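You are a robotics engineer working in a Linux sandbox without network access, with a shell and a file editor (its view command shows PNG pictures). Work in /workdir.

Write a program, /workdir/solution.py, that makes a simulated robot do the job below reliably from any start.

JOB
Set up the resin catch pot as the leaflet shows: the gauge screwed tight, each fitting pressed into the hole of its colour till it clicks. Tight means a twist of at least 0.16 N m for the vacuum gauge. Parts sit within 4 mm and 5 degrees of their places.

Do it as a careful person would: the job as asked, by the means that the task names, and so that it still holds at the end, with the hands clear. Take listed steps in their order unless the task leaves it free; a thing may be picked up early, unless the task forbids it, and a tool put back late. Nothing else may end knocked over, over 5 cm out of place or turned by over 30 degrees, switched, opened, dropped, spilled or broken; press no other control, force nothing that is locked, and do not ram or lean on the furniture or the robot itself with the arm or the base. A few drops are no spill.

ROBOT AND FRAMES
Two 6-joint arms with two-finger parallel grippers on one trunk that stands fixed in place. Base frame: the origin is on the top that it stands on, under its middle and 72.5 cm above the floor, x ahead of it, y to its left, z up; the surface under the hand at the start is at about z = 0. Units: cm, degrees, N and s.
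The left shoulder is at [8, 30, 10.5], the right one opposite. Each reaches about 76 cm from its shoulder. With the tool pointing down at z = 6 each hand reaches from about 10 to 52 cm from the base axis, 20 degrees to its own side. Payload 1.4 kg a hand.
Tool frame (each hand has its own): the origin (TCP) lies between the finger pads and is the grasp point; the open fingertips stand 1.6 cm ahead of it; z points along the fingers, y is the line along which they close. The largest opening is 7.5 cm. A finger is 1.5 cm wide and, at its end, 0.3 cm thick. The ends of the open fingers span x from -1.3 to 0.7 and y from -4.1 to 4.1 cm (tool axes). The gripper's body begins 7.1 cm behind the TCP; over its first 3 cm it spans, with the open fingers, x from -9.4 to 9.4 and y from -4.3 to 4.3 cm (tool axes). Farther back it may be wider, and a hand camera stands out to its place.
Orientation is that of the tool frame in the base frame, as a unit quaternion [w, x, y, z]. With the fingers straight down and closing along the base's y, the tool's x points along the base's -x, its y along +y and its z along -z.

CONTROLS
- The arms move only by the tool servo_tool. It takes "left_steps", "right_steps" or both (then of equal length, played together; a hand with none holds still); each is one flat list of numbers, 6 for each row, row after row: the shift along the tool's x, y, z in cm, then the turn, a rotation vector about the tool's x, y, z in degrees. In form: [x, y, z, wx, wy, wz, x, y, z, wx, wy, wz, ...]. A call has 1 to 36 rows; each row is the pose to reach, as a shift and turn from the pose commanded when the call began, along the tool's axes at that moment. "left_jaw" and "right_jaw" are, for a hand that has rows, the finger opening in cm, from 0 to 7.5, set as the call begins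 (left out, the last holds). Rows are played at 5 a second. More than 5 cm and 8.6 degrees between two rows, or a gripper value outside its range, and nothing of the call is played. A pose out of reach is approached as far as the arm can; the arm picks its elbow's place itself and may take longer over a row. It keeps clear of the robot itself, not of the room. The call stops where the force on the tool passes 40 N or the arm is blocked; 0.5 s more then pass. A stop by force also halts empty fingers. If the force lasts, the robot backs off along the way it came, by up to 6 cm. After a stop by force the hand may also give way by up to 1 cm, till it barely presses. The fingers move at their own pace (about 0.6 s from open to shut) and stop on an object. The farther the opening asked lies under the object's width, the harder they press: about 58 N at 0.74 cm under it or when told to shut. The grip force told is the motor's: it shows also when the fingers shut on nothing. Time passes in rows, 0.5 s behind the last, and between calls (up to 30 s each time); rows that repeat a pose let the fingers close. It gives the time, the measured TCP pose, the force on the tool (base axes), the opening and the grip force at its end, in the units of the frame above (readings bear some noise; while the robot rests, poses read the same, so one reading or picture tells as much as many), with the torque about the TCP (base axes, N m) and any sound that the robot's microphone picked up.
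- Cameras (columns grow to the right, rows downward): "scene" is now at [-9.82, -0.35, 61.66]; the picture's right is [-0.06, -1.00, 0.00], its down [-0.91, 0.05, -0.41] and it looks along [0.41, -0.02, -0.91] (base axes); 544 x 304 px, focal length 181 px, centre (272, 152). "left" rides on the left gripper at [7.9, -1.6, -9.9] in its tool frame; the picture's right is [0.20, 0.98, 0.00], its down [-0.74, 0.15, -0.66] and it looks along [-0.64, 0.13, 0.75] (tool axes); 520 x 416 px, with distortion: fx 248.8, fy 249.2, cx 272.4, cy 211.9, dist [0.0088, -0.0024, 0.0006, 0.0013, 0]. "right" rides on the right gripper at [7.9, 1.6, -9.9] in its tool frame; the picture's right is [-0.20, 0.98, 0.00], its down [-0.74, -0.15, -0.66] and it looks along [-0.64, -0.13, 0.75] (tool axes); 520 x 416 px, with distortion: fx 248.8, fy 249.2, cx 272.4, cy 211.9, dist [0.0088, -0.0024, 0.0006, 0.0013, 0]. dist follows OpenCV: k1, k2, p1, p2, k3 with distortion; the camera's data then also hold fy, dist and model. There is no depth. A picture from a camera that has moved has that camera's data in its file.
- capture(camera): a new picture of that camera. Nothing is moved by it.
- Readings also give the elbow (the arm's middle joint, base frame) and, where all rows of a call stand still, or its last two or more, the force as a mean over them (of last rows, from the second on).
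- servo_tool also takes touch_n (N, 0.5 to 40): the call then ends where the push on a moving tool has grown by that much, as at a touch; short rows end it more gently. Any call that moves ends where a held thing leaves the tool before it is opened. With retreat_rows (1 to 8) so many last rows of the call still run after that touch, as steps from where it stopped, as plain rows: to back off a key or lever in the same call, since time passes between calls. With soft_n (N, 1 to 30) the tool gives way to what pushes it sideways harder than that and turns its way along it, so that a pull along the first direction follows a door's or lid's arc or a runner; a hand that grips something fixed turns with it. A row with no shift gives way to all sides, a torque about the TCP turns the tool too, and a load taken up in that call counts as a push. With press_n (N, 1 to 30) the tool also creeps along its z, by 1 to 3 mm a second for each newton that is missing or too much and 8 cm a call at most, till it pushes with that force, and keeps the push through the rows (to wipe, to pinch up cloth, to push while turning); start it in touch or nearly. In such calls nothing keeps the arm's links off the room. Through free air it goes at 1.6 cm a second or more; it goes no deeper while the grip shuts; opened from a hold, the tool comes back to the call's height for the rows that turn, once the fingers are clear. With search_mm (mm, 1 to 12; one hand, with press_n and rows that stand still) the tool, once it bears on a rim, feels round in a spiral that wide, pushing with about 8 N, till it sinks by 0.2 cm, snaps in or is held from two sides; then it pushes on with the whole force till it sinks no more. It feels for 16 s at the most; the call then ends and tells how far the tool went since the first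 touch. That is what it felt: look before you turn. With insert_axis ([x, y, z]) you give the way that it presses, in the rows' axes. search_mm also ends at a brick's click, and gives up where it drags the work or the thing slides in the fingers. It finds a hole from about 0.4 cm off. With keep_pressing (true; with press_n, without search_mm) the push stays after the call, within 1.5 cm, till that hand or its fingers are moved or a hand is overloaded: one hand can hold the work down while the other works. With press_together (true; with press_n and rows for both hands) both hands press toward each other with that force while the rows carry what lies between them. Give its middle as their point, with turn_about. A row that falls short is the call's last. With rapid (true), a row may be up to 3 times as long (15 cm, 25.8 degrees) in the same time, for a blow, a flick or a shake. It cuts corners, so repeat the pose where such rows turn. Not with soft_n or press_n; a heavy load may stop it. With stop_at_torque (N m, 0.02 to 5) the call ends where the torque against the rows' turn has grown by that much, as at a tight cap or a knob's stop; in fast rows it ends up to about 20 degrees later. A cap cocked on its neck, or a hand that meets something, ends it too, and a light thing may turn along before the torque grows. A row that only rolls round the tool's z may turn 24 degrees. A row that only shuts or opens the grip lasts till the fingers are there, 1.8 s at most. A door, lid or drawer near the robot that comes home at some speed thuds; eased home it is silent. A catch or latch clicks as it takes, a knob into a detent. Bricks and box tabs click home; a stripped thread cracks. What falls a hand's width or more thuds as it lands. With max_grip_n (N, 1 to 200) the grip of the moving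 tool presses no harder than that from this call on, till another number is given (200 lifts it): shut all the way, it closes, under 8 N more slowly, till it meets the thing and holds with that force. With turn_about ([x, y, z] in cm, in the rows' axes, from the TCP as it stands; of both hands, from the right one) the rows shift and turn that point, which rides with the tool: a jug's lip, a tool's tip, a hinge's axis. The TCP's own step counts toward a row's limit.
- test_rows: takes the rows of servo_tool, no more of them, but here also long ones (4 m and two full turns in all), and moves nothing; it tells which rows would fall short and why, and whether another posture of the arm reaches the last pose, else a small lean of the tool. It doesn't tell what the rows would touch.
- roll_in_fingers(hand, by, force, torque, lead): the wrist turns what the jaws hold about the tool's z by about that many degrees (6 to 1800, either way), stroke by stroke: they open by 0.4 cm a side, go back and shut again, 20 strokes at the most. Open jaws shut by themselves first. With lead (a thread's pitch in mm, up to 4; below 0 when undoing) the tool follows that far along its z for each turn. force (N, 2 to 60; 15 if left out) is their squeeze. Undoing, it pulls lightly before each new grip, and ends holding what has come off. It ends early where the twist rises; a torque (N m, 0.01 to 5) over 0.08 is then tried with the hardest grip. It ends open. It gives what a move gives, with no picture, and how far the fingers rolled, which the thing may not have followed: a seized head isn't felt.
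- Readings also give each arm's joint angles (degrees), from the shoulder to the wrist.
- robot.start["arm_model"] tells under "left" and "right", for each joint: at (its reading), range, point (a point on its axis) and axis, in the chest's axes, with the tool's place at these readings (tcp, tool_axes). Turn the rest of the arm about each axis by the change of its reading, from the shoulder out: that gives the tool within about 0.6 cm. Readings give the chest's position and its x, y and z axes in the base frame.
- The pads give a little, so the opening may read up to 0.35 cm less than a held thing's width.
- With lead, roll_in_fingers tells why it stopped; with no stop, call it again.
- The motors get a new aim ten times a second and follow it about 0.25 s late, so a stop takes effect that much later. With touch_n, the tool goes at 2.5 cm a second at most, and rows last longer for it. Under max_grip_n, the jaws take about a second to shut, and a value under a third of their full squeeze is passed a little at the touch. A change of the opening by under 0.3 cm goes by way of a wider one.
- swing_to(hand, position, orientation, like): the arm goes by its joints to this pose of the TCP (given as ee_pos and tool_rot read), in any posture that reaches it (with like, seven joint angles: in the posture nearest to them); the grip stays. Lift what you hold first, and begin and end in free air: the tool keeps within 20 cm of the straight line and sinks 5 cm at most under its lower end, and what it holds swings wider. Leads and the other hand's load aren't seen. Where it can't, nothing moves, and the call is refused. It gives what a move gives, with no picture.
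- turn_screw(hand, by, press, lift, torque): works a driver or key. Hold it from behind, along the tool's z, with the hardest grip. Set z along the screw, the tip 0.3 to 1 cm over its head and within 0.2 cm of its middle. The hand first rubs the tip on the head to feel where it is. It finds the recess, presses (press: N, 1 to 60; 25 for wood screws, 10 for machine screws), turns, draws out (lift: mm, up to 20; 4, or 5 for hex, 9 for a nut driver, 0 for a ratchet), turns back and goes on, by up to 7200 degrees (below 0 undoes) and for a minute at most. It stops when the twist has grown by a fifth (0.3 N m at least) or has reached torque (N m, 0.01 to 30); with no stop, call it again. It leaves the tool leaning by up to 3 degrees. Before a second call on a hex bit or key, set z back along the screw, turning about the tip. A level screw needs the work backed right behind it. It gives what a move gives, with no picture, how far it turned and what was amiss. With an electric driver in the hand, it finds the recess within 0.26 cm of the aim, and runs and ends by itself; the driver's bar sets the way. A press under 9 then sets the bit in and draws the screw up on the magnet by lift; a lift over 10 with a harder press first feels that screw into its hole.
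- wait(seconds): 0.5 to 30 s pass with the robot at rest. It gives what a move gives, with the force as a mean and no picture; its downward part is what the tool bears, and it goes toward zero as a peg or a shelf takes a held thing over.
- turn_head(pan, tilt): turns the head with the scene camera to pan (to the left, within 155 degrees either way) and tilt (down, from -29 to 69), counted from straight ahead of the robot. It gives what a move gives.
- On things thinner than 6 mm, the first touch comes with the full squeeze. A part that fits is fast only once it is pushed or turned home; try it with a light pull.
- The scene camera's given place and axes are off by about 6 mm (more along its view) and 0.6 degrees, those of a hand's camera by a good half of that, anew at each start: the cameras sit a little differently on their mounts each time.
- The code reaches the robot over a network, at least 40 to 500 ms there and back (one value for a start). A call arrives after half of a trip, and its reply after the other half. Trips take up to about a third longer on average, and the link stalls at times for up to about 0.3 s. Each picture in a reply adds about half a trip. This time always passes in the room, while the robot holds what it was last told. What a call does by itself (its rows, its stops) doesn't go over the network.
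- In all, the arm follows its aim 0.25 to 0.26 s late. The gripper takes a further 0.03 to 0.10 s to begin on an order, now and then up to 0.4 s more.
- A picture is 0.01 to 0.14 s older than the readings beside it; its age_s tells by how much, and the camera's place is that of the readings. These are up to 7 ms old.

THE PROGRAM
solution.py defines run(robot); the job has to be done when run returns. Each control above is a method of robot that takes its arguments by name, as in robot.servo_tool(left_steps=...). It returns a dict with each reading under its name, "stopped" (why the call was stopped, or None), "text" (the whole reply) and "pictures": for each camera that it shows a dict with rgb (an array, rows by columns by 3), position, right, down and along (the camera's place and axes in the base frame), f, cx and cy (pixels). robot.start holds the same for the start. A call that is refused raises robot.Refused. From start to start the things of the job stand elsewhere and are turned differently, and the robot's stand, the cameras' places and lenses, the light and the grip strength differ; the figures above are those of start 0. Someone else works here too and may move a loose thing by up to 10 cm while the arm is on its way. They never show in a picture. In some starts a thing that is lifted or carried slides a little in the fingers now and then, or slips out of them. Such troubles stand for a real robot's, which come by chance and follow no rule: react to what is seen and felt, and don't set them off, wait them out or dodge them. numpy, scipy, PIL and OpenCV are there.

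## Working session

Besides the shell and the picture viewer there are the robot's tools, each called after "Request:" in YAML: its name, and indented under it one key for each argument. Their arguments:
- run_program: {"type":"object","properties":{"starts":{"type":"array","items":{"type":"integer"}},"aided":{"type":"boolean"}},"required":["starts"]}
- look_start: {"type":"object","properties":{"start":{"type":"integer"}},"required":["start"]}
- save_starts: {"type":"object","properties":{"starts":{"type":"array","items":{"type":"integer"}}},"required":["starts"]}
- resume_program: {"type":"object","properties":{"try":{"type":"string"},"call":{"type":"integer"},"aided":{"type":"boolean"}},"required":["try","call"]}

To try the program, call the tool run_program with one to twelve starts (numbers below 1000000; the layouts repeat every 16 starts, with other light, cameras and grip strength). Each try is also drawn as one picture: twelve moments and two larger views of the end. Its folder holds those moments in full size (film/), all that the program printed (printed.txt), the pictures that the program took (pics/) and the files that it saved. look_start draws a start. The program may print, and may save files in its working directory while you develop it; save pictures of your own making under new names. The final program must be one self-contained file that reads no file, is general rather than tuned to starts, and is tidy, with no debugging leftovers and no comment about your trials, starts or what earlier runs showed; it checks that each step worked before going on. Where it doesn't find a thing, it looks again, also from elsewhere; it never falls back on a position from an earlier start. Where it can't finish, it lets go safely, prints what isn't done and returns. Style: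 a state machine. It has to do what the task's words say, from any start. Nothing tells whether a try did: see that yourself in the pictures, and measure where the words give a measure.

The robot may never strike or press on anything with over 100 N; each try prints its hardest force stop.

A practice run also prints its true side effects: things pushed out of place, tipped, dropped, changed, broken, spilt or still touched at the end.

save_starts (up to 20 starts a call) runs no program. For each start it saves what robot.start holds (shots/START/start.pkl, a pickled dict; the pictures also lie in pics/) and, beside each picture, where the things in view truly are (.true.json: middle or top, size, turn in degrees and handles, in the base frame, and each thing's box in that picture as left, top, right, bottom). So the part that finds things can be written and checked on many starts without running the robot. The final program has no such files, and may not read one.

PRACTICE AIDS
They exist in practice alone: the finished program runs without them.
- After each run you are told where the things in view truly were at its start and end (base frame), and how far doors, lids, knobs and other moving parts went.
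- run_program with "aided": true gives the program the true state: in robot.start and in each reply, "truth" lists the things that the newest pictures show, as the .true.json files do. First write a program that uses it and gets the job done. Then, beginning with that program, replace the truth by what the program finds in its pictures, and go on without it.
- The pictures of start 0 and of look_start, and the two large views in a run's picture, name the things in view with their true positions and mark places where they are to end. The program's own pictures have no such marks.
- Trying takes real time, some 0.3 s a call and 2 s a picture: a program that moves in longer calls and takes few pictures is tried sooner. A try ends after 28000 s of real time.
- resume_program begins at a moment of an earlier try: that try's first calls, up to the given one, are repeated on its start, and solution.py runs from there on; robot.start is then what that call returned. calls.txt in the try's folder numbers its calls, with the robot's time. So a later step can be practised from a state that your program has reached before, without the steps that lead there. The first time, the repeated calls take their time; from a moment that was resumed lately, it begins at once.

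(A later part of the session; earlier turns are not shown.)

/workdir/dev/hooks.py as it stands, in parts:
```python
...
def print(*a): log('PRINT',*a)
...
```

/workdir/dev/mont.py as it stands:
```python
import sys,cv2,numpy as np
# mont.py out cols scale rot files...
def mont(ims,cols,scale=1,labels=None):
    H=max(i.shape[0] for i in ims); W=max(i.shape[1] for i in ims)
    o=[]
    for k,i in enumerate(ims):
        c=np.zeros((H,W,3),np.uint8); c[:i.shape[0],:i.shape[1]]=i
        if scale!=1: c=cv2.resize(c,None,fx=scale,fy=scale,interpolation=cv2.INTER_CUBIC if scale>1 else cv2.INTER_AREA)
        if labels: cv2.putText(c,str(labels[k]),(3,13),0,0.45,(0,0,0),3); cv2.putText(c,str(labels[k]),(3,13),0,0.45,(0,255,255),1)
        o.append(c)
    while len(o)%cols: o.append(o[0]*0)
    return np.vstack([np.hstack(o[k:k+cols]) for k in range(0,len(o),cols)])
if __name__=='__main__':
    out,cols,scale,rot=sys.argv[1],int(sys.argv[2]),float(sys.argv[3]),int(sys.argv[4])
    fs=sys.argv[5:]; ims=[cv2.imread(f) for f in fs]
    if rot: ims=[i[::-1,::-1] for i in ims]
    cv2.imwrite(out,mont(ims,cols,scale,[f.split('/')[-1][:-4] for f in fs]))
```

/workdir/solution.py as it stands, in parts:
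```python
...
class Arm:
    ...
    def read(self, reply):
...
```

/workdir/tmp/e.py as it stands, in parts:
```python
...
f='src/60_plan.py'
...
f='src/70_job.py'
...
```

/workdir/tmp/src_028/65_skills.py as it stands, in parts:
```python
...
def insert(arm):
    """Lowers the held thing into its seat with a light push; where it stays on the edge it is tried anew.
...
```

```bash
cd /workdir && cat src/70_job.py | grep -v '#DBG'
```

```text
# ---------------------------------------------------------------- the job

STEPS = [CUP, SEAL, LID, GAUGE, VALVE, BLUE_TAIL, RED_TAIL]
TRIES = 8
RAISED = np.array([0.0, -5, 3, -23, 0, 0])
SURVEY = np.array([[-35, -37, 42, -37, 35, -57], [-25, 11, -7, -11, 21, -72], [53, -22, 25, -9, -17, -85],
                   [51, -4, 21, -8, 21, -58], [51, 32, -53, -11, -18, -72], [84, -9, 24, -54, -22, -6],
                   [102, -31, 36, -20, -44, 23], [45, 34, -47, -18, 27, 80], [38, 36, -37, -24, 24, 92],
                   [-20, 15, -7, -6, 9, 83], [-9, -37, 22, -27, -13, 57]], float)


class Job:
    """The state machine: each state is a method that gives the next one."""

    def __init__(self, robot):
        self.robot, self.bench = robot, Bench()
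        self.arms = [Arm(robot, side, self.bench) for side in SIDE]
        self.done, self.missing = set(), []
        self.tries, self.failed = Counter(), {name: [] for name in STEPS}
        self.step = self.transfer = self.trouble = self.head = None

    def run(self):
        state = self.survey
        while state:
            try:
                state = state()
            except (Setback, self.robot.Refused) as trouble:
                self.trouble, state = trouble, self.recover

    def park(self, but=None):
        """Takes the arms out of the way."""
        for arm in self.arms:
            if arm is not but and not arm.parked:
                arm.travel(PARKED * arm.mirror)

    def overview(self):
        view = View(self.robot.capture(camera="scene")["pictures"]["scene"], self.bench)
        view.pose = self.head or view.pose
        return view

    def look_from(self, arm, q):
        self.park(but=arm)
        arm.travel(q, WIDE)
        return arm.look()

    def survey(self):
        """Looks over the table with both hands, calibrates arms and cameras, and finds the things."""
        bench, views = self.bench, []
        self.robot.turn_head(pan=0, tilt=55)
        for arm in self.arms:
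            arm.sweep(RAISED, jaw=0.3)
            arm.fix_aim()
        for arm in self.arms:
            for q in SURVEY * arm.mirror:
                arm.sweep(q)
                views.append(arm.look())
            arm.sweep(PARKED * arm.mirror)
        views.append(self.overview())
        bench.chart_room(views, Calibration(views, self.arms).solve())
        self.head = views[-1].pose
        self.missing = [name for name in MARKS if not bench.find(name, views)]
        bench.chart_clutter(views)
        return self.choose

    def choose(self):
        """Checks that all is where it was, and takes up the first step that isn't done."""
        given_up = {name for name in HOLES if self.tries[name] >= TRIES}
        self.step, self.transfer = next((name for name in STEPS if name not in self.done | given_up), None), None
        if self.step is None or self.tries[self.step] >= TRIES:
            return self.finish
        self.missing += self.bench.moved(self.overview())
        if self.missing:
            return self.search
        if self.step == LID and not self.bench.label_seen and self.tries[LID] < TRIES / 2:
            return self.read_label
        return self.screw if self.step == GAUGE and GAUGE in self.bench.placed else self.pick

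    def search(self):
        """Looks closely for a thing: where the head seems to see it, where it was, and at last all over the mat."""
        bench = self.bench
        self.missing = [POT if name in bench.placed else name for name in self.missing]
        name = self.missing[0]
        looks, least = (2, FOUND) if self.tries[name] < TRIES / 2 else (4, (SEEN + FOUND) / 2)
        self.park()
        views, visited, skip = [self.overview()], [], bench.along_with(name)
        last = [bench.things[name].p * [1, 1, 0]] if name in bench.things else []
        spots = [lead for lead in bench.leads(name, views) if not last or norm((lead - last[0])[:2]) < 16][:1] + last
        further = [np.array([x, y, 0.0]) for x in (22, 44) for y in np.linspace(*bench.mat_ends, 9)[1::2]]
        while spots or further:
            spot = (spots or further).pop(0)
            if all(norm(spot - before) > 5 for before in visited):
                visited.append(spot)
                views += [self.look_from(*way) for way in itertools.islice(vantages(bench, spot, skip), looks)]
                if bench.find(name, views, spot, least):
                    self.missing = [other for other in self.missing if other != name]
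                    return self.choose
                spots += bench.leads(name, views)[:2]
        return self.do_without

    def do_without(self):
        """Gives a thing up once it has twice been searched for in vain."""
        name = self.missing[0]
        self.tries[name] += TRIES / 2
        if self.tries[name] >= TRIES:
            print(f"The {name} cannot be found.")
            self.missing = [other for other in self.missing if other != name]
            if name == POT:
                return self.finish
            self.bench.things.pop(name, None)
        return self.choose

    def read_label(self):
        """Looks round the pot for its label, with which the lid is lined up."""
        bench = self.bench
        for way in way_round(bench, bench.things[POT].at(SHAPES[POT].middle)):
            if not bench.label_seen:
                bench.read_label([self.look_from(*way)])
        return self.pick

    def pick(self):
        name, bench = self.step, self.bench
        self.transfer = plan_transfer(bench, name, self.failed[name])
        arm = self.transfer.arm
        arm.clicked = False
        self.park(but=arm)
        take(arm, name, self.transfer.grasp)
        arm.lift(3.0 + bench.sunk(name))
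        check_load(arm)
        return self.place if self.transfer.final else self.relay

    def relay(self):
        """Puts the thing down where it can be taken in a better way."""
        arm, goal = self.transfer.arm, self.transfer.goal
        set_down(arm, goal)
        self.tries[self.step] += 0.5
        if goal.R[2, 2] > 0.9:
            self.bench.put(self.step, goal)
            sight(self.bench, self.step, [arm.look()])
        else:
            self.missing.append(self.step)
        return self.choose

    def place(self):
        insert(self.transfer.arm)
        return self.press if self.step in HOLES else self.release

    def press(self):
        press_in(self.transfer.arm)
        return self.release

    def release(self):
        arm = self.transfer.arm
        let_go(arm)
        self.bench.put(self.step, self.bench.home(self.step))
        arm.lift(5.0)
        return self.inspect

    def inspect(self):
        """Looks whether a part sits, unless it has been heard to click. If not, it is taken out and put in anew."""
        arm = self.transfer.arm
        if self.step in HOLES and arm.clicked:
            sight(self.bench, LID, [arm.look()])
        elif not seen_to_sit(self.bench, self.step, arm.look()):
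            raise Setback(f"the {self.step} does not sit in its place")
        self.note_placed()
        return self.choose

    def note_placed(self):
        name, bench = self.step, self.bench
        if name in HOLES:
            bench.put(name, bench.home(name))
        bench.placed.add(name)
        if name != GAUGE:
            self.done.add(name)

    def screw(self):
        """Screws the gauge down till it is tight, and turns the lid back if it has gone along."""
        bench = self.bench
        wrench = Wrench(bench)
        self.park(but=wrench.arm)
        wrench.come_down()
        for more in (True, True, False):
            wrench.tighten()
            sunk, askew = wrench.look()
            if bench.screwed < THREAD_TURN / 2 and sunk < THREAD_DEPTH / 2:
                wrench.undo()
                raise Setback("the gauge jams before it is down")
            if abs(askew) < 2.0 or not more:
                break
            wrench.turn_lid(askew)
        wrench.arm.lift(5.0)
        self.done.add(GAUGE)
        return self.choose

    def recover(self):
        """Frees the hands after a setback, so that the step can be tried again."""
        self.tries[self.step] += 1
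        unsure = self.tries[self.step] <= TRIES and any(may_be_fast(arm) for arm in self.arms)
        if self.step in HOLES and self.transfer and self.transfer.arm.clicked:
            self.note_placed()
        if isinstance(self.trouble, Lost):
            self.missing.insert(0, self.trouble.name)
        elif self.transfer:
            self.failed[self.step].append(self.transfer)
        elif self.step:
            self.missing.append(self.step)
        for arm in self.arms:
            self.free(arm)
        if self.head:
            return self.inspect if unsure else self.choose
        return self.survey if self.tries[None] < 3 else self.finish

    def free(self, arm):
        """Leaves what a hand holds in its place or where it came from, and takes the hand up into free air."""
        def anyway():
            return suppress(Setback, self.robot.Refused)

        bench = self.bench
        if arm.load or not arm.parked:
            with anyway():
                if arm.load and (arm.load.name in bench.placed or may_be_fast(arm)):
                    let_go(arm)
                arm.relax()
            with anyway():
                arm.lift(5.0 + (bench.sunk(arm.load.name) if arm.load else 0.0))
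        with anyway():
            if not arm.aim_known:
                arm.fix_aim()
        if arm.load:
            self.missing.append(arm.load.name)
            for seat in seats_back(bench, arm.load.name, self.transfer.origin):
                with anyway():
                    if arm.load:
                        set_down(arm, seat)
        with anyway():
            if arm.load:
                lower(arm)

    def finish(self):
        """Takes the hands clear and tells what isn't done."""
        for arm in self.arms:
            with suppress(Setback, self.robot.Refused):
                if not arm.parked:
                    arm.travel(PARKED * arm.mirror)
        for name in STEPS:
            if name not in self.done:
                print(f"Not done: the {name}.")


def run(robot):
    Job(robot).run()
```

```bash
cd /workdir && cat > dev/lastpics.py <<'EOF'
import sys,glob,cv2,numpy as np,os
sys.path.insert(0,'/workdir/dev')
from mont import mont
ims=[];L=[]
for d in sorted(sum((glob.glob(f'/workdir/runs/{r}_start*') for r in sys.argv[1:]),[])):
    fs=sorted([f for f in glob.glob(d+'/pics/*.png') if 'scene' not in f],key=lambda f:int(os.path.basename(f).split('_')[0]))
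    im=cv2.imread(fs[-1])[::-1,::-1]
    ims.append(im.copy()); L.append(d.split('start')[-1]+' '+os.path.basename(fs[-1]))
cv2.imwrite('/workdir/tmp/last_'+sys.argv[1]+'.png',mont(ims,4,0.85,L))
EOF
python3 dev/lastpics.py 028 029
```

```text
(no output)
```

View /workdir/tmp/last_028.png

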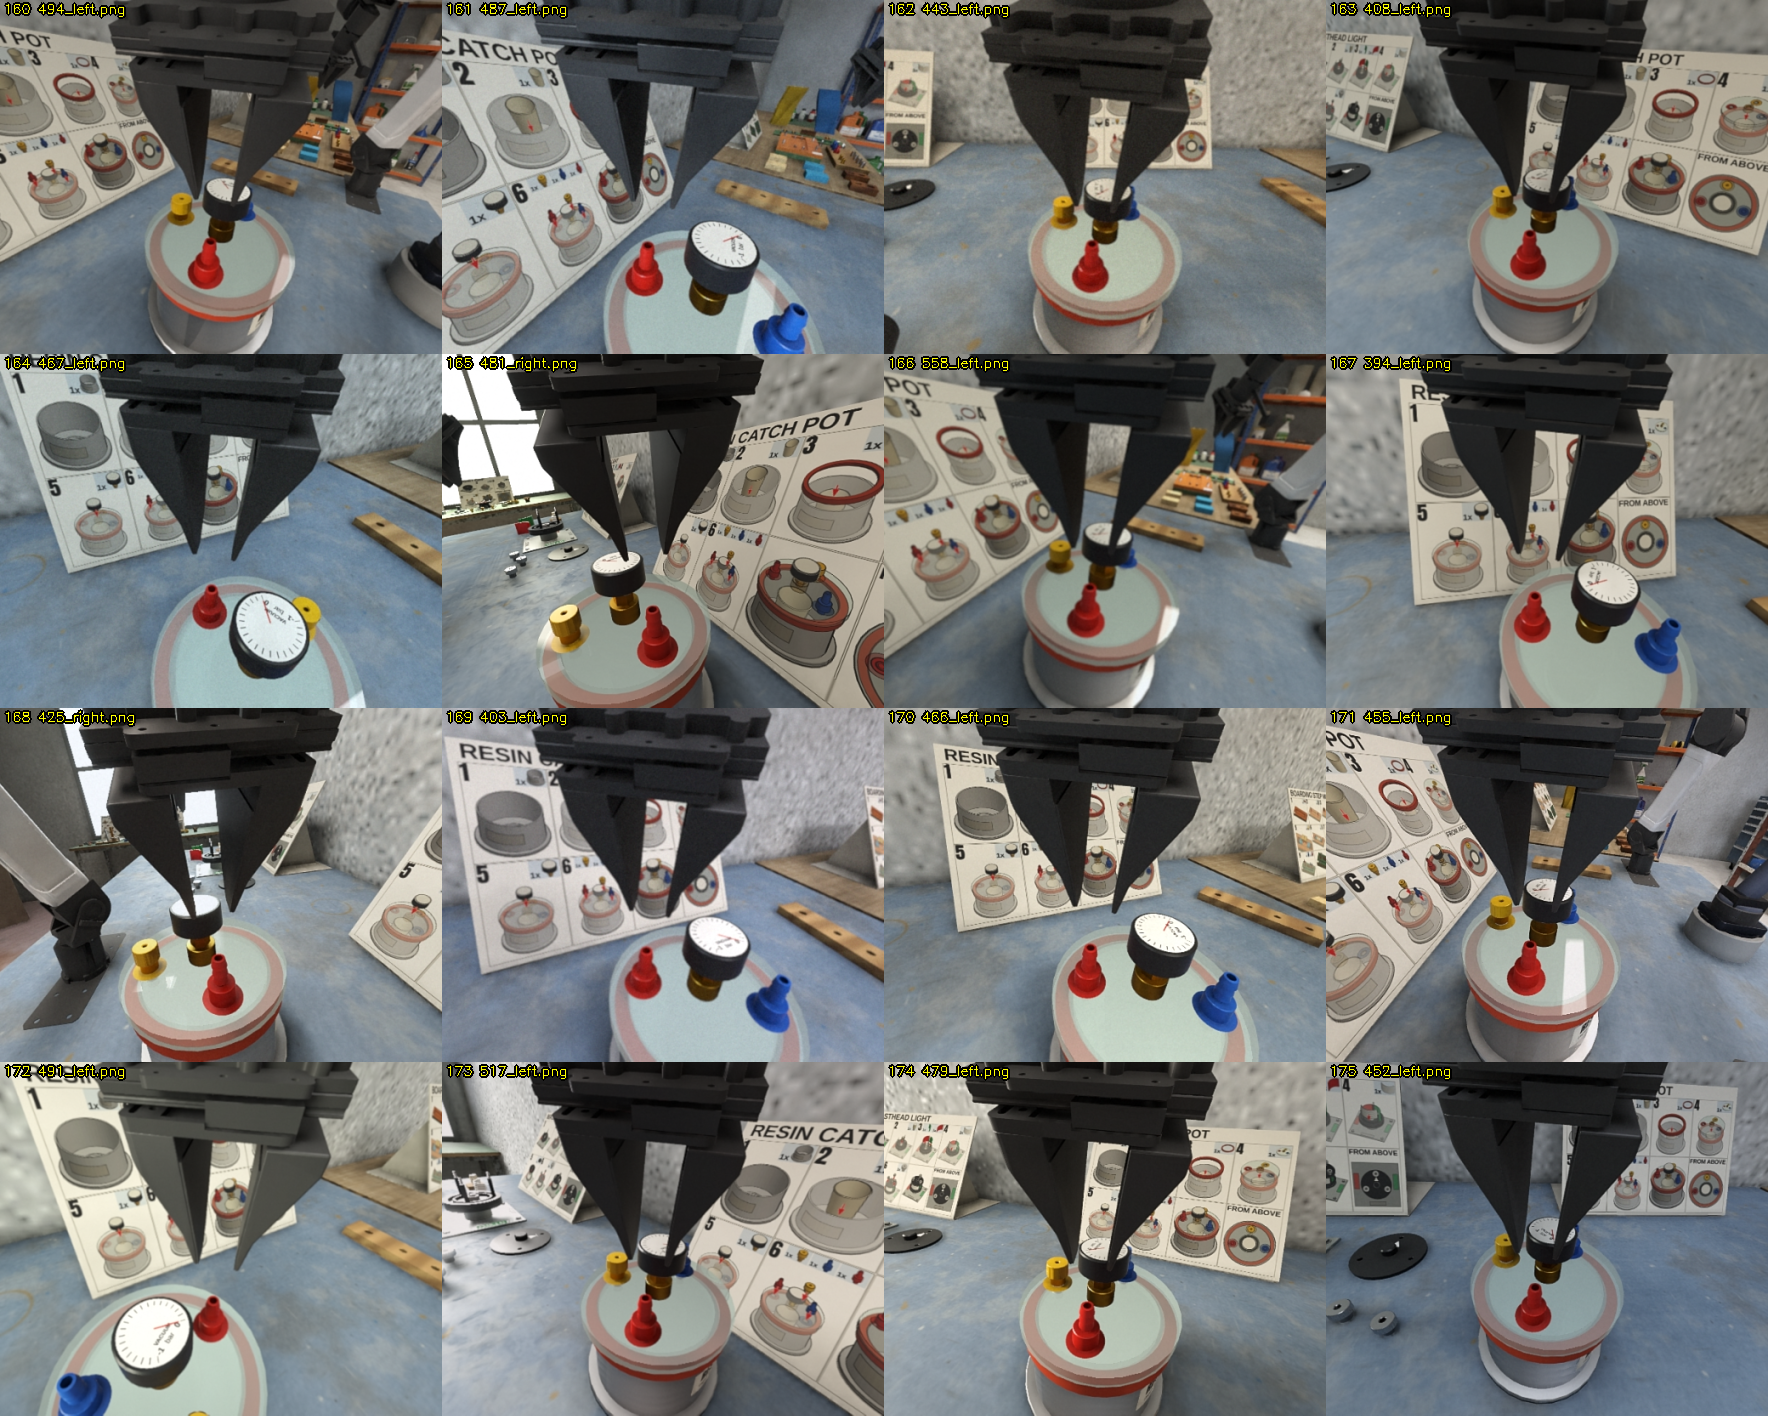

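```bash
cd /workdir && cat > dev/seq.py <<'EOF'
import sys,glob,os
for d in sorted(sum((glob.glob(f'/workdir/runs/{r}_start*') for r in sys.argv[1:]),[])):
    fs=sorted([os.path.basename(f)[:-4].split('_') for f in glob.glob(d+'/pics/*.png')],key=lambda f:int(f[0]))
    out=[];cur=''
    for n,c in fs:
        if c=='scene':
            out.append(cur); out.append(f'[{n}]'); cur=''
        else: cur+=c[0]
    out.append(cur)
    import re
    s=' '.join(re.sub(r'(l+|r+)',lambda m:f'{m.group(0)[0]}{len(m.group(0))}',o) for o in out if o)
    print(d[-3:],s)
EOF
python3 dev/seq.py 028 029; ls runs/028_start160/pics | head -8; cat runs/028_start160/pics/494_left.json
```

```text
160 [000] l1r1l11r11 [070] [071] l7 [097] l7 [124] l3 [140] [142] l1r1 [149] l7 [180] r8 [214] l2 [325] r5 [348] l7 [377] l5 [400] r7 [439] r5 [465] l7
161 [000] l1r1l11r11 [067] [068] l7 [096] l7 [122] l7 [148] r5 [171] l7 [198] l3 [345] l5 [366] l7 [393] r5 [418] l6 [443] r5 [464] l6
162 [000] l1r1l11r11 [067] [068] l7 [096] l7 [125] r7 [158] [160] r2 [165] l7 [193] r7 [218] l2 [332] l7 [361] r6 [386] r1 [392] [394] r2 [399] r5 [419] l6
163 [000] l1r1l11r11 [067] [068] l7 [097] l7 [123] l7 [146] r5 [169] l7 [197] l2 [310] r5 [332] l7 [361] l7 [384] l6
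164 [000] l1r1l11r11 [067] [068] l7 [098] l7 [124] l7 [153] r5 [179] l7 [206] l2 [317] l5 [341] l7 [368] l5 [393] l7 [419] r5 [441] l7
165 [000] l1r1l11r11 [067] [068] l7 [099] l7 [129] r5 [153] l7 [183] r9 [230] l2 [402] r7 [428] l6 [456] r7
166 [000] l1r1l11r11 [070] [071] l7 [099] l7 [129] l2 [143] [145] r2 [150] l7 [176] r5 [200] l3 [217] [219] l2r2 [230] r4 [250] [252] r2 [257] l5 [280] l2 [293] [295] l2 [300] l7 [324] l3 [462] r5 [484] l7 [513] l6 [536] l6
167 [000] l1r1l11r11 [068] [069] l7 [097] l7 [124] l7 [151] l5 [173] l7 [195] l2 [317] l7 [345] r6 [370] l7
168 [000] l1r1l11r11 [067] [068] l7 [094] l7 [120] r5 [144] l7 [171] r7 [200] l2 [332] r7 [365] [367] r2 [372] l6 [398] r6
169 [000] l1r1l11r11 [067] [068] l7 [097] l7 [122] l7 [148] r4 [174] [176] l2 [181] l7 [208] l2 [324] l7 [352] r6 [379] l6
170 [000] l1r1l11r11 [067] [068] l7 [095] l8 [134] l7 [165] r4 [189] [191] r2 [196] r7 [225] l2 [346] l7 [373] l2 [387] r6 [411] l5 [439] l7
171 [000] l1r1l11r11 [067] [068] l7 [095] l7 [121] l7 [150] r5 [176] l7 [202] l2 [321] r5 [344] l7 [371] l7 [398] r5 [420] l7
172 [000] l1r1l11r11 [067] [068] l7 [096] l7 [122] r5 [146] l7 [171] r5 [194] l7 [223] l2 [338] l4 [359] [361] r2 [366] r5 [387] l7 [415] l7 [445] r5 [467] l7
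173 [000] l1r1l11r11 [067] [068] [069] l2 [075] l7 [101] l11 [164] l10 [212] r4 [234] [236] r2 [241] l7 [266] l2 [402] r5 [424] l7 [450] l6 [473] r5 [494] l6
174 [000] l1r1l11r11 [067] [068] l7 [097] l2 [114] [116] r2 [122] l7 [148] l7 [176] r7 [203] l2 [317] r5 [339] l7 [373] l7 [404] r4 [426] [428] r2 [433] r5 [453] l6
175 [000] l1r1l11r11 [067] [068] l7 [094] l7 [119] r1 [126] [128] r2 [133] l7 [161] r5 [184] l7 [210] l2 [324] r5 [349] l7 [377] l6 [399] r5 [425] l7
000_left.json
000_left.png
000_right.json
000_right.png
000_scene.json
000_scene.png
009_left.json
009_left.png
{"position": [20.1, 31.79, 24.99], "right": [0.8455, 0.5139, -0.1448], "down": [0.3512, -0.3312, 0.8757], "along": [0.4021, -0.7913, -0.4605], "f": 248.8, "cx": 272.4, "cy": 211.9, "fy": 249.2, "dist": [0.0088, -0.0024, 0.0006, 0.0013, 0], "model": "radial", "age_s": 0.041}
```

```bash
cd /workdir && cat > dev/span.py <<'EOF'
import sys,glob,cv2,os
sys.path.insert(0,'/workdir/dev')
from mont import mont
out,cols,scale=sys.argv[1],int(sys.argv[2]),float(sys.argv[3])
ims=[];L=[]
for a in sys.argv[4:]:
    s,lo,hi=a.split(':')
    d,=glob.glob(f'/workdir/runs/0*_start{s}')
    for f in sorted(glob.glob(d+'/pics/*.png'),key=lambda f:int(os.path.basename(f).split('_')[0])):
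        n=int(os.path.basename(f).split('_')[0])
        if int(lo)<=n<=int(hi) and 'scene' not in f:
            ims.append(cv2.imread(f)[::-1,::-1].copy()); L.append(s+' '+os.path.basename(f)[:-4])
cv2.imwrite(out,mont(ims,cols,scale,L))
EOF
python3 dev/span.py tmp/s1.png 6 0.55 160:124:149 166:129:150 166:200:230 166:280:300; python3 dev/span.py tmp/s2.png 6 0.55 162:386:399 170:373:395 174:97:122 175:119:133 173:101:164
```

```text
(no output)
```

View /workdir/tmp/s1.png

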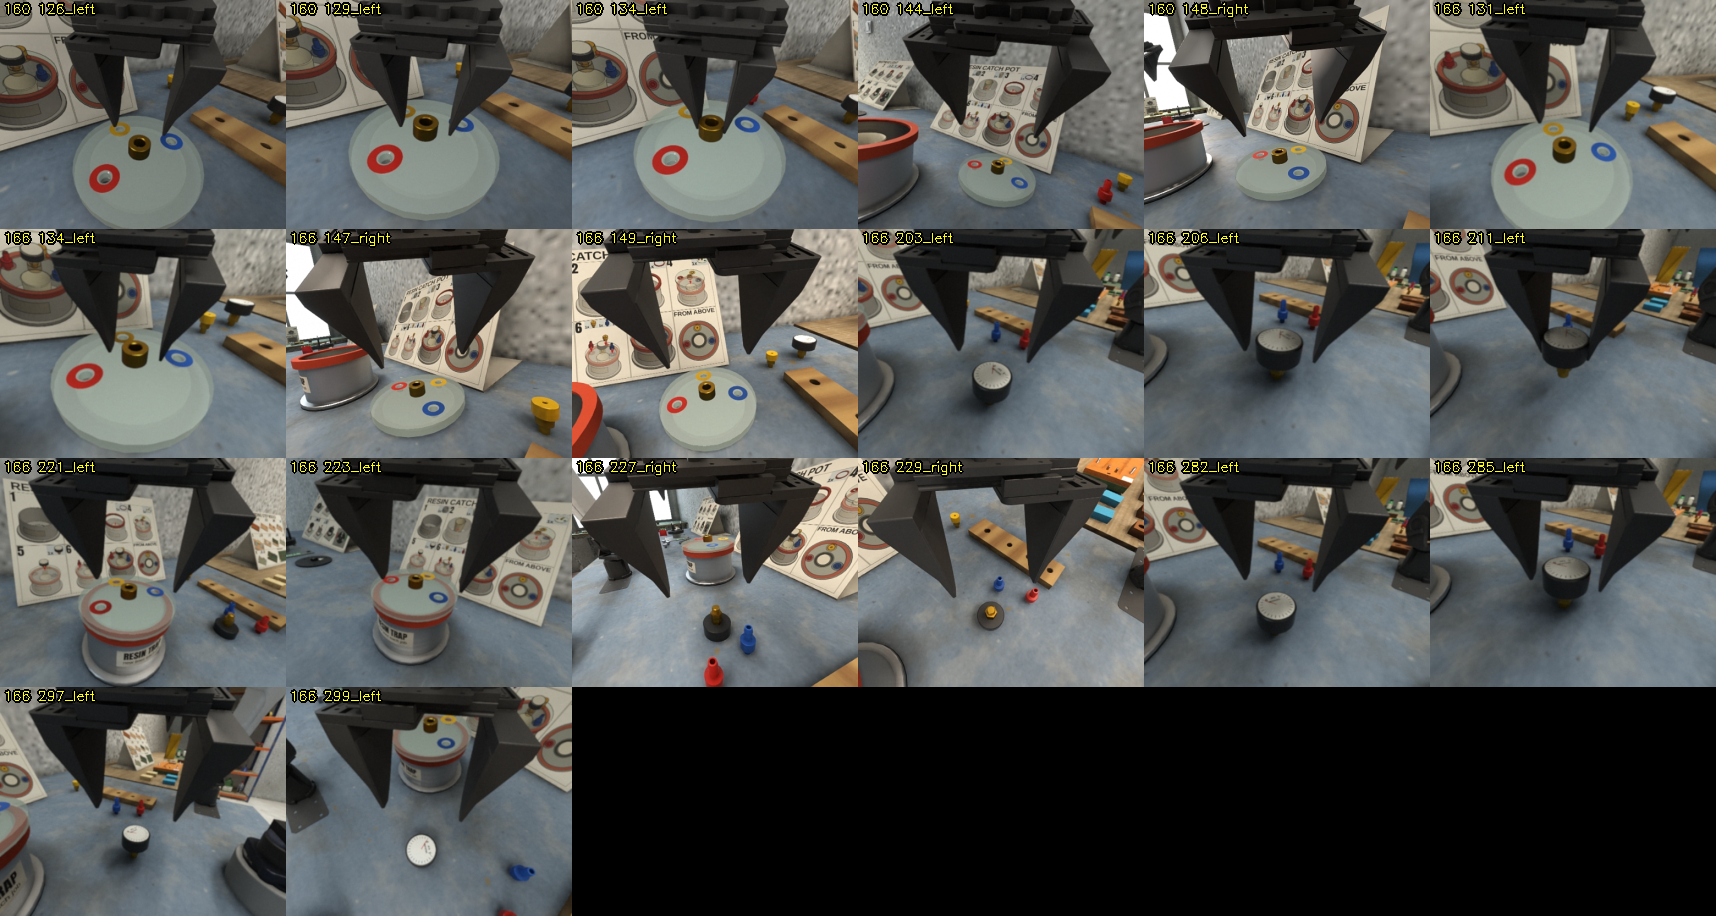

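View /workdir/tmp/s2.png

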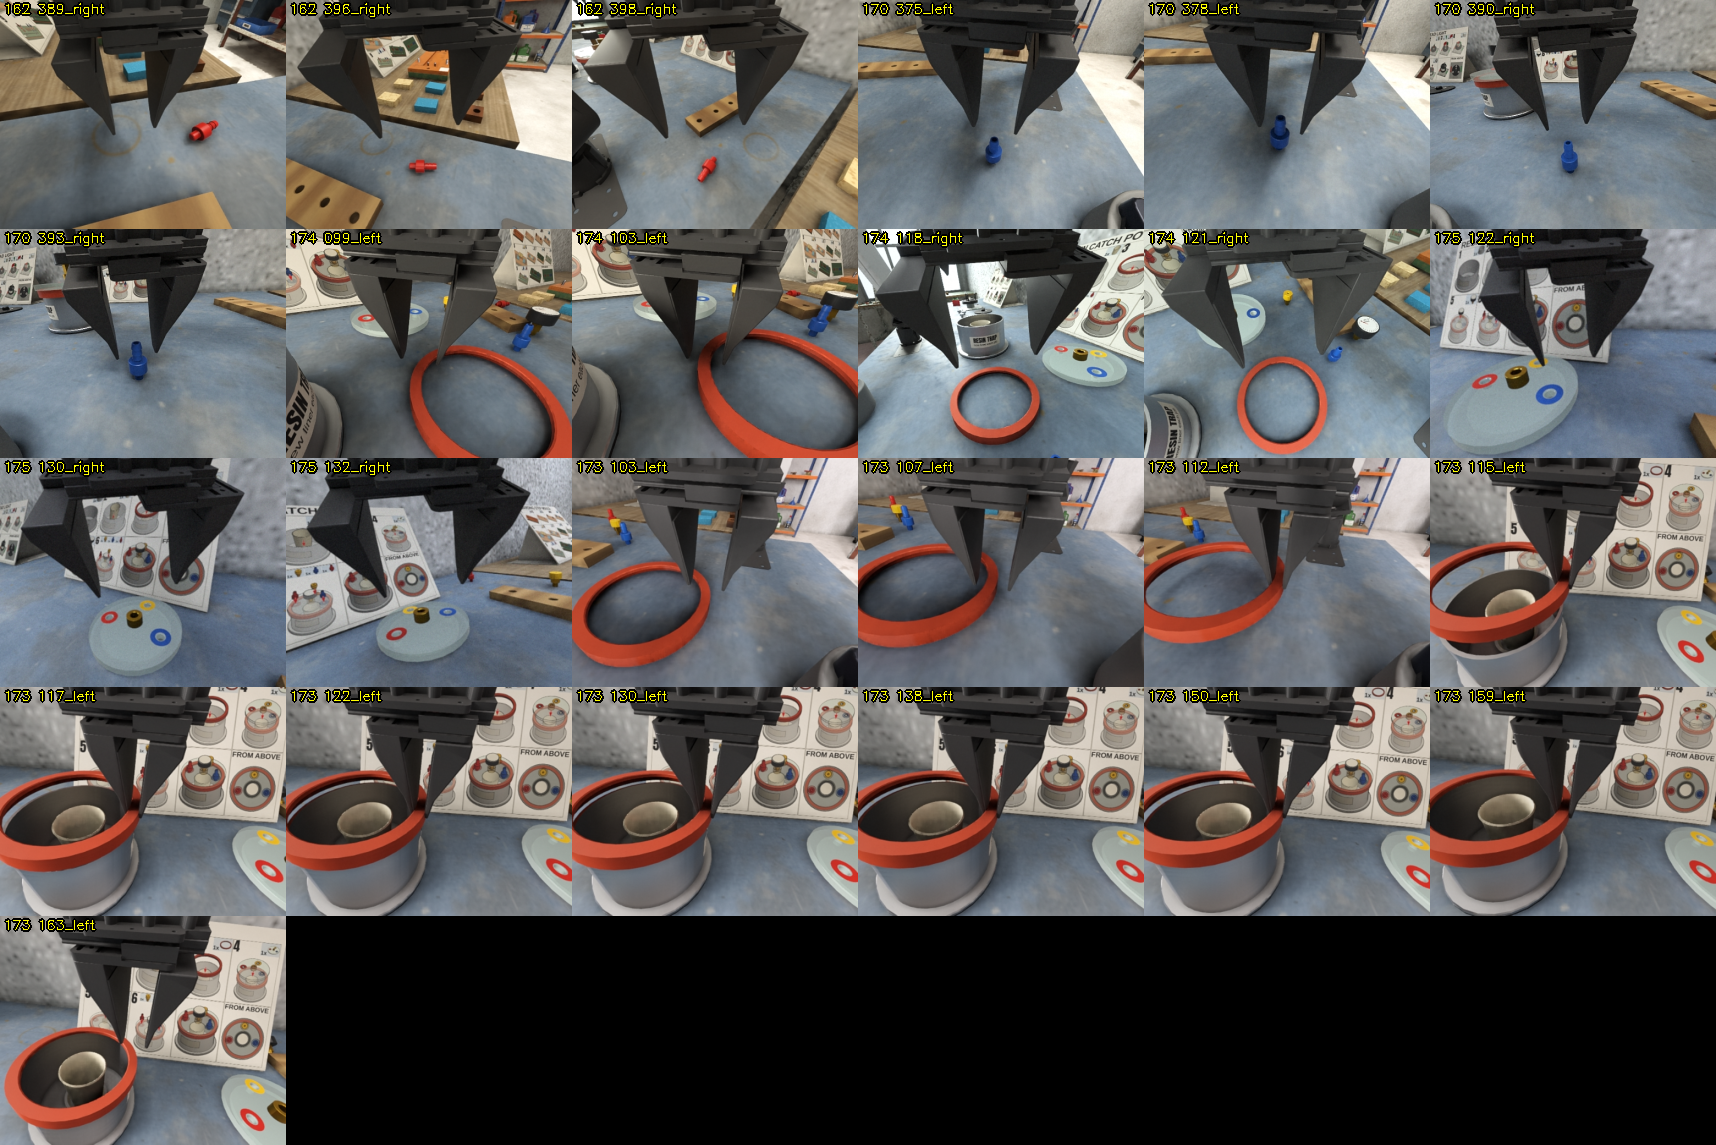

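```bash
cd /workdir; grep -v '#DBG' src/65_skills.py
```

```text
# ---------------------------------------------------------------- taking and putting

def sight(bench, name, views, reach=0.8, weight=None):
    """Brings the pose of a resting thing up to date."""
    known, yaws = bench.things[name], (0, -20, 20, -40) if name == LID else (0,)
    for used, span, yaw in [(views, reach, 0)] + [(views[:1], 2 * reach, yaw) for yaw in yaws]:
        prior = known.turned(rot_z(yaw), known.p)
        trust = resting(name, prior, span / 3) if weight is None else weight
        pose, shares = fit_pose(SHAPES[name], used, prior, trust, span)
        if not shares[0] < SEEN:
            bench.put(name, pose)
            return pose
    raise Lost(name)


def holds_well(arm):
    """Whether the fingers stand as far apart as the held thing is wide."""
    width = HANDLING[arm.load.name].width
    return abs(arm.width + 0.15 - width) < 0.35 + 0.12 * width


def check_load(arm):
    """Looks how the held thing sits between the fingers; gives the view."""
    name = arm.load.name
    if arm.width < 0.4:
        arm.lose_load()
    if not holds_well(arm):
        raise Setback(f"the {name} has shifted in the fingers")
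    view = arm.look()
    prior, closing = view.tool @ arm.load.pose, view.tool.R[:, 1]
    squash = np.eye(3) + (name == CUP) * ((arm.width + 0.15) / HANDLING[CUP].width - 1) * np.outer(closing, closing)
    slips = [(0.0, 0), (0.6, 0)] + (name == LID) * [(0.6, -8), (0.6, 8)]
    starts = [Pose(prior.p - slid * UP, rot_z(yaw) @ prior.R) for slid, yaw in slips]
    fits = [fit_pose(SHAPES[name], [view], prior, pinched(name, view.tool, prior), 0.5, start, squash)
            for start in starts]
    pose = max(fits, key=lambda fit: fit[1][0] - 0.1 * norm(fit[0].p - prior.p))[0]
    arm.load.pose, arm.bench.things[name] = view.tool.inverse @ pose, pose
    return view


def grip(arm, load):
    """Shuts the fingers on a resting thing, and opens them again if they haven't got it."""
    handling = HANDLING[load.name]
    arm.set_jaw(0.0, handling.force)
    arm.load = load
    if not holds_well(arm):
        arm.load = None
        arm.set_jaw(handling.opening)
        raise Setback(f"the fingers have missed the {load.name}")


def take(arm, name, grasp):
    """Comes down on a thing, with a fresh look on the way, and grips it."""
    bench = arm.bench
    rise = hover_height(name, bench.things[name], bench.things[name] @ grasp) * UP
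    arm.travel((bench.things[name] @ grasp).shifted(rise), HANDLING[name].opening)
    above = arm.look()
    goal = sight(bench, name, [above]) @ grasp
    arm.move(goal.shifted(rise - 1.8 * UP), 1.0)
    arm.settle(goal.shifted(rise - 1.8 * UP), within=(0.3, 0.3, 1.0), tries=2)
    arm.move(goal.shifted(0.15 * UP), 0.8)
    goal = sight(bench, name, [arm.look(), above], 0.4) @ grasp
    if arm.settle(goal, within=0.17, tries=4) > 0.45:
        raise Setback(f"the fingers do not get round the {name}")
    tool = arm.pose
    grip(arm, Load(name, (tool.inverse @ bench.things[name]).shifted(-tool.local(goal.p) * [0, 1, 0])))


def best_spin(arm, seat, rise):
    """The turn about its axis with which the held thing is easiest to bring down on a seat."""
    name = arm.load.name
    costs = awkwardness(arm, name, seat, arm.load.pose.inverse[None], HANDLING[name].width + RELEASE, rise, 1.0)[0]
    if name != LID and np.isinf(costs.min()):
        raise Setback(f"the {name} is held too awkwardly")
    return SPINS[0 if name == LID else costs.argmin()]


def let_go(arm):
    """Takes the push off and opens the fingers just clear of the thing."""
    load = arm.load
    with suppress(Setback):
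        arm.relax()
    arm.load = None
    if load.name not in arm.bench.placed:
        arm.bench.put(load.name, arm.pose @ load.pose)
    arm.set_jaw(max(HANDLING[load.name].width, arm.width) + RELEASE)


def set_down(arm, seat):
    """Puts the held thing on the table."""
    name, seat = arm.load.name, seat @ best_spin(arm, seat, 3.0)

    def above(height):
        return (seat @ arm.load.pose.inverse).shifted(height * UP)

    arm.travel(above(3.0))
    arm.move(above(1.4), 0.7)
    if holds_well(arm):
        check_load(arm)
    ready = arm.before_dip(above(-0.2), 0.7)
    arm.move(ready.shifted(0.1 * UP), 0.4)
    arm.settle(ready, arm.load.pose.p, 0.3, 3)
    arm.dip(arm.pose.p[2] - above(0.0).p[2])
    arm.dip(0.4, 0.5 + HANDLING[name].weight)
    let_go(arm)
    arm.lift(5.0)


def lower(arm):
    """Takes the held thing straight down till it meets what lies below, and lets it go there."""
    pose, depth = arm.pose, 0.0
    while True:
        q = arm.errors.readings_for(pose.shifted(-(depth + 0.25) * UP))
        if joint_room(q) < 0.5 or clearances(arm, q[None], arm.width, [arm.load.name], arm.load).min() < 0:
            break
        depth += 0.25
    with suppress(Setback):
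        arm.move(pose.shifted(-depth * UP), 0.6)
    if arm.load:
        let_go(arm)
    arm.lift(5.0)


def beside(arm, pose):
    """A pose next to one over the pot, on the roomier side, in which the held lid does not hide the seal."""
    def room(pose):
        q = arm.errors.readings_for(pose)
        return -9.0 if joint_room(q) < 2 else clearances(arm, q[None], arm.width, [POT, SEAL, LID], arm.load).min()

    return max((pose.shifted(side * level(heading(pose.R[:, 1]))) for side in (-7.0, 7.0)), key=room)


def may_be_fast(arm):
    """Whether the hand holds a fitting so deep in its hole that it may have clicked unheard, between two calls."""
    if not arm.load or arm.load.name not in HOLES:
        return False
    miss = (arm.pose @ arm.load.pose).p - arm.bench.home(arm.load.name).p
    return norm(miss[:2]) < 0.7 and miss[2] < 0.6


def insert(arm):
    """Lowers the held thing into its seat with a light push; where it stays on the edge it is tried anew.

    The camera judges least well how far off the seat is. An error in that shows as a wrong height of
    a part that stands on the edge, and is allowed for in the next try.
    """
    bench, name = arm.bench, arm.load.name
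    handling, support = HANDLING[name], SEATS[name][0]
    spin, entry = best_spin(arm, bench.home(name), handling.depth + 2.8), min(handling.depth, 1.12)

    def above(height):
        return (bench.home(name) @ spin @ arm.load.pose.inverse).shifted(height * UP)

    hover = above(handling.depth + 2.8)
    arm.travel(beside(arm, hover) if name == LID else hover)
    first = check_load(arm)
    sight(bench, support, [first])
    arm.move(above(handling.depth + 0.8), 0.6)
    second = check_load(arm)
    sight(bench, support, [second, first], 0.4)
    ray, error = bench.home(name).p + entry * UP - second.pose.p, 0.0
    for trial in (0.0, 0.0, 0.0, 0.18, -0.18, 0.36, -0.36):
        ready = arm.before_dip(above(0.4 * entry), 0.6 * entry + 0.55).shifted((trial - error) * level(heading(ray)))
        if np.any(np.array(arm.pose.gap(ready)) > (1.0, 2.5)):
            arm.move(ready.shifted(0.2 * UP), 0.8)
        arm.settle(ready, arm.load.pose.p)
        arm.dip(arm.pose.p[2] - above(handling.slack).p[2])
        for push in (5.0, 11.0) if name in HOLES else (1.5 + handling.weight,):
            arm.dip(0.3, push)
            if arm.clicked:
                return
            sight(bench, support, [check_load(arm), first], 0.4)
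            miss = bench.things[name].p - bench.home(name).p
            if miss[2] < handling.slack + 0.27 and norm(miss[:2]) < 0.7:
                return
            if miss[2] > entry - 0.15:
                break
        if support == LID:
            error = np.clip(0.8 * (miss[2] - entry) * norm(ray[:2]) / -ray[2], -0.4, 0.4)
        arm.relax()
        if arm.clicked or may_be_fast(arm):
            return
        arm.dip(miss[2] - entry - 0.6)
    raise Setback(f"the {name} does not go into its place")


def press_in(arm):
    """Pushes the held fitting ever harder till it clicks, as long as it stays upright."""
    start = arm.pose
    for force in range(8, 27, 3):
        if arm.clicked or norm((arm.pose.p - start.p)[:2]) > 0.45:
            break
        arm.press(force)


def seen_to_sit(bench, name, view):
    """Whether a view shows that a part, which has been left at its seat, sits there."""
    if name not in (SEAL, LID):
        sight(bench, SEATS[name][0], [view])
    home = bench.home(name)
    bench.put(name, home.shifted((name in HOLES) * 0.4 * UP))
    pose = sight(bench, name, [view], 0.8, firmness((0.05, 0.05, 0.4), (0.3, 0.3, 10 if name == LID else 0.01)))
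    miss = pose.p - home.p
    return norm(miss[:2]) < 0.45 and -0.4 < miss[2] < 0.3 and angle_between(pose.R[:, 2], UP) < 4.5


# ---------------------------------------------------------------- turning the gauge

TIGHT = 0.4                 # N m, well over what is asked, since the twist is felt through the wrist's friction
THREAD_TURN, THREAD_DEPTH = 1080.0, 0.4


class Wrench:
    """A hand round the gauge's body that turns it stroke by stroke; angles count anticlockwise from above."""

    def __init__(self, bench):
        self.bench, self.axis, self.angle = bench, bench.things[GAUGE], 0.0
        self.lags = []          # by how much the wrist has trailed its aim after each turn
        holds, leans, costs = grasps(GAUGE)
        choices = []
        for arm, lean in itertools.product(bench.arms, (15, 20, 25, 30, 35)):
            hold = holds[np.argmin(np.abs(leans - lean) + costs)]
            able = np.isfinite(awkwardness(arm, GAUGE, self.axis, hold[None], HANDLING[GAUGE].opening, 0.5)[0])
            room = ndimage.distance_transform_cdt(np.tile(able, 3))[len(able):-len(able)]
            half_stroke = 15.0 * min(room.max() - 1, 5)
            choices.append((min(room.max(), 6) - lean / 8, arm, SPINS[room.argmax()] @ hold, half_stroke))
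        _, self.arm, self.hold, self.half_stroke = max(choices, key=lambda choice: choice[0])
        if self.half_stroke < 20:
            raise Setback("no hand has room to turn the gauge")

    def at(self, angles):
        return self.axis @ Pose(np.zeros(3), rot_z(angles)) @ self.hold

    def look(self):
        """Notes where lid and gauge are; gives how far the gauge is down its thread and the turn that the lid lacks."""
        bench, view = self.bench, self.arm.look()
        lid = sight(bench, LID, [view], 1.2)
        bench.put(GAUGE, bench.home(GAUGE).shifted(-THREAD_DEPTH * np.clip(bench.screwed / THREAD_TURN, 0, 1) * UP))
        self.axis = Pose(sight(bench, GAUGE, [view], 0.6, ON_ITS_AXIS).p, self.axis.R)
        return bench.home(GAUGE).p[2] - self.axis.p[2], turn_of(bench.home(LID).R @ lid.R.T)[2]

    def come_down(self):
        self.arm.travel(self.at(0.0).shifted(4.5 * UP), HANDLING[GAUGE].opening)
        self.look()
        self.arm.move(self.at(0.0), 1.0)

    def swing(self, end, push=0.0):
        angles, self.angle = np.linspace(self.angle, end, 4 + int(abs(end - self.angle) / 7))[1:], end
        self.arm.follow(self.arm.errors.readings_for(self.at(angles)), push)

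    def take_hold(self, angle):
        self.swing(angle)
        self.arm.settle(self.at(angle), within=(0.12, 0.12, 0.3), tries=3)
        grip(self.arm, Load(GAUGE, self.hold.inverse))

    def turn(self, by, push):
        """Turns the gauge, with a new hold at the end of a stroke; gives the twist beyond that of free running."""
        arm, way = self.arm, np.sign(by)
        if arm.load and abs(self.angle + by) > self.half_stroke + 1:
            let_go(self.arm)
        if not arm.load:
            self.take_hold(-way * self.half_stroke)
        if arm.push != push:
            arm.press(push)
        self.swing(self.angle + by, push)
        self.lags.append(way * (arm.aim - arm.q)[5])
        return STIFFNESS[5] * (self.lags[-1] - np.median(self.lags + [1.0] * 3))

    def tighten(self):
        """Turns the gauge home, in ever shorter steps and bearing down ever harder, so that the lid stays put."""
        bench, twist = self.bench, 0.0
        while twist < TIGHT:
            if bench.screwed > 1.4 * THREAD_TURN:
                let_go(self.arm)
                bench.placed.remove(GAUGE)
                bench.screwed = 0.0
                raise Setback("the gauge's thread does not take")
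            if twist > 0.15 or 0 <= bench.screwed - THREAD_TURN < 60:
                step, push = 2.5, 22.0
            elif bench.screwed > 0.92 * THREAD_TURN:
                step, push = 7.0, 18.0
            else:
                step, push = 25.0, 12.0
            twist = self.turn(-step, push)
            bench.screwed += step
        let_go(self.arm)

    def undo(self):
        while self.bench.screwed > -50:
            self.turn(25, 12.0)
            self.bench.screwed -= 25
        self.bench.screwed = 0.0
        let_go(self.arm)

    def turn_lid(self, by):
        """Turns the lid by the tight gauge, with its weight taken off the seal."""
        by = np.clip(by, -2 * self.half_stroke, 2 * self.half_stroke)
        self.take_hold(-by / 2)
        self.arm.dip(-0.16, -HANDLING[LID].weight)
        self.swing(by / 2, self.arm.push)
        let_go(self.arm)
        self.bench.put(LID, self.bench.things[LID].turned(rot_z(by), self.axis.p))
```

```bash
cd /workdir && cat dev/lg.sh; grep -n '#DBG' src/65_skills.py | tail -8; cmp solution.py runs/029_start175/solution.py && echo same
```

```text
#!/bin/bash
# lg.sh RUN pattern [width]
for d in /workdir/runs/$1*; do echo "== $(basename $d)"; grep -E "${2:-SETBACK|CRASH|Error|PRINT|placed|plan}" $d/log.txt | sed -e 's/  */ /g' -e 's/\[ /[/g' -e 's/ \]/]/g' -e 's/hose tail/t/;s/vacuum //;s/bleed //;s/liner //;s/rim //;s/pot lid/lid/;s/catch //' | cut -c1-${3:-140}; done
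40:    _KEEP.setdefault("held", []).append((len(_REC), name, arm.load.pose.p, arm.load.pose.R))  #DBG
50:    log("grip", arm.width, arm.squeeze)  #DBG
176:                log("down", name, "click", relative(name, bench))  #DBG
180:            log("down", name, miss, arm.force, relative(name, bench))  #DBG
201:        log("press", force, arm.pose.p - start.p, arm.force, relative(arm.load.name, arm.bench))  #DBG
212:    log("placed", name, miss, angle_between(pose.R[:, 2], UP), relative(name, bench))  #DBG
237:        log("wrench", self.arm.side, self.half_stroke, angle_between(self.hold.R[:, 2], -UP))  #DBG
277:        log("turn", self.angle, STIFFNESS[5] * self.lags[-1], arm.torque[2], arm.force[2], relative(GAUGE, self.bench), true_now(POT)[2])  #DBG
same
```

```bash
cd /workdir && for d in runs/027_*; do echo "$(basename $d): $(grep ' turn ' $d/log.txt | sed -e 's/  */ /g' | tail -2 | cut -c1-70 | tr '\n' '|')"; done; echo; sed -n 1,45p solution.py; grep -niE "start [0-9]|trial[s ]|earlier run|practice|truth|debug|todo" solution.py; grep -n "print(" solution.py; python3 -c "import ast;ast.parse(open('solution.py').read());print('parses')"
```

```text
027_start128: [276 574s] turn 44.0 0.49 0.34 16.8 | TRUE [ 0. 0. -0.4] tilt 0 yaw 94|[277 575s] turn 41.5 0.7 0.69 17.5 | TRUE [ 0. 0. -0.4] tilt 0 yaw 93 |
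027_start135: [272 577s] turn 39.5 0.6 0.45 17.4 | TRUE [ 0. 0. -0.4] tilt 0 yaw -10|[273 578s] turn 37.0 0.98 0.99 20.3 | TRUE [ 0. 0. -0.4] tilt 0 yaw -1|
027_start136: [294 679s] turn -4.0 0.48 0.39 19.1 | TRUE [ 0. 0. -0.4] tilt 0 yaw 55|[295 681s] turn -6.5 0.85 0.78 19.2 | TRUE [ 0. 0. -0.4] tilt 0 yaw 55|
027_start139: [324 722s] turn 37.0 0.61 0.57 19.3 | TRUE [ 0. 0. -0.4] tilt 0 yaw -2|[325 724s] turn 34.5 1.01 0.88 19.8 | TRUE [ 0. 0. -0.4] tilt 0 yaw -2|
027_start140: [293 604s] turn 37.0 0.56 0.46 20.4 | TRUE [ 0. 0. -0.4] tilt 0 yaw -1|[294 606s] turn 34.5 0.94 0.81 20.1 | TRUE [ 0. 0. -0.4] tilt 0 yaw -1|
027_start142: [259 612s] turn 42.0 0.48 0.35 16.2 | TRUE [ 0. 0. -0.4] tilt 0 yaw -1|[260 614s] turn 39.5 0.73 0.61 19.3 | TRUE [ 0. 0. -0.4] tilt 0 yaw 17|
027_start143: [289 737s] turn 41.5 0.47 0.39 18.7 | TRUE [ 0. 0. -0.4] tilt 0 yaw -1|[290 739s] turn 39.0 0.86 0.74 19.5 | TRUE [ 0. 0. -0.4] tilt 0 yaw -1|
027_start154: [308 670s] turn 72.5 0.54 0.36 17.0 | TRUE [ 0. 0. -0.4] tilt 0 yaw 77|[309 672s] turn 70.0 0.94 0.85 18.8 | TRUE [ 0. 0. -0.4] tilt 0 yaw 77|

"""Sets up the resin catch pot: liner cup, rim seal, lid, vacuum gauge, three fittings.

The arms first calibrate themselves on pictures of the table. Each part is then found by fitting its
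outline to pictures, carried to its seat, and checked there. The state machine is the class Job, at the end.

Lengths are in cm, angles in degrees, forces in N, all in the robot's base frame.
"""
import itertools
import re
from collections import Counter
from contextlib import suppress
from dataclasses import dataclass
from functools import cached_property, lru_cache

import cv2
import numpy as np
from scipy import ndimage, sparse
from scipy.linalg import block_diag
from scipy.sparse.csgraph import connected_components
from scipy.spatial import KDTree
from scipy.spatial.transform import Rotation


class Setback(Exception):
    """A step did not work and may be tried again."""


class Lost(Setback):
    """A thing is not where it was."""

    def __init__(self, name):
        super().__init__(f"the {name} is not where it was")
        self.name = name


# ---------------------------------------------------------------- geometry

UP = np.array([0.0, 0.0, 1.0])
FINGERS_DOWN = np.diag([-1.0, 1.0, -1.0])
norm = np.linalg.norm


def unit(v):
    return v / np.maximum(norm(v, axis=-1, keepdims=True), 1e-9)

1752:    for trial in (0.0, 0.0, 0.0, 0.18, -0.18, 0.36, -0.36):
1753:        ready = arm.before_dip(above(0.4 * entry), 0.6 * entry + 0.55).shifted((trial - error) * level(heading(ray)))
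1999:            print(f"The {name} cannot be found.")
2141:                print(f"Not done: the {name}.")
parses
```

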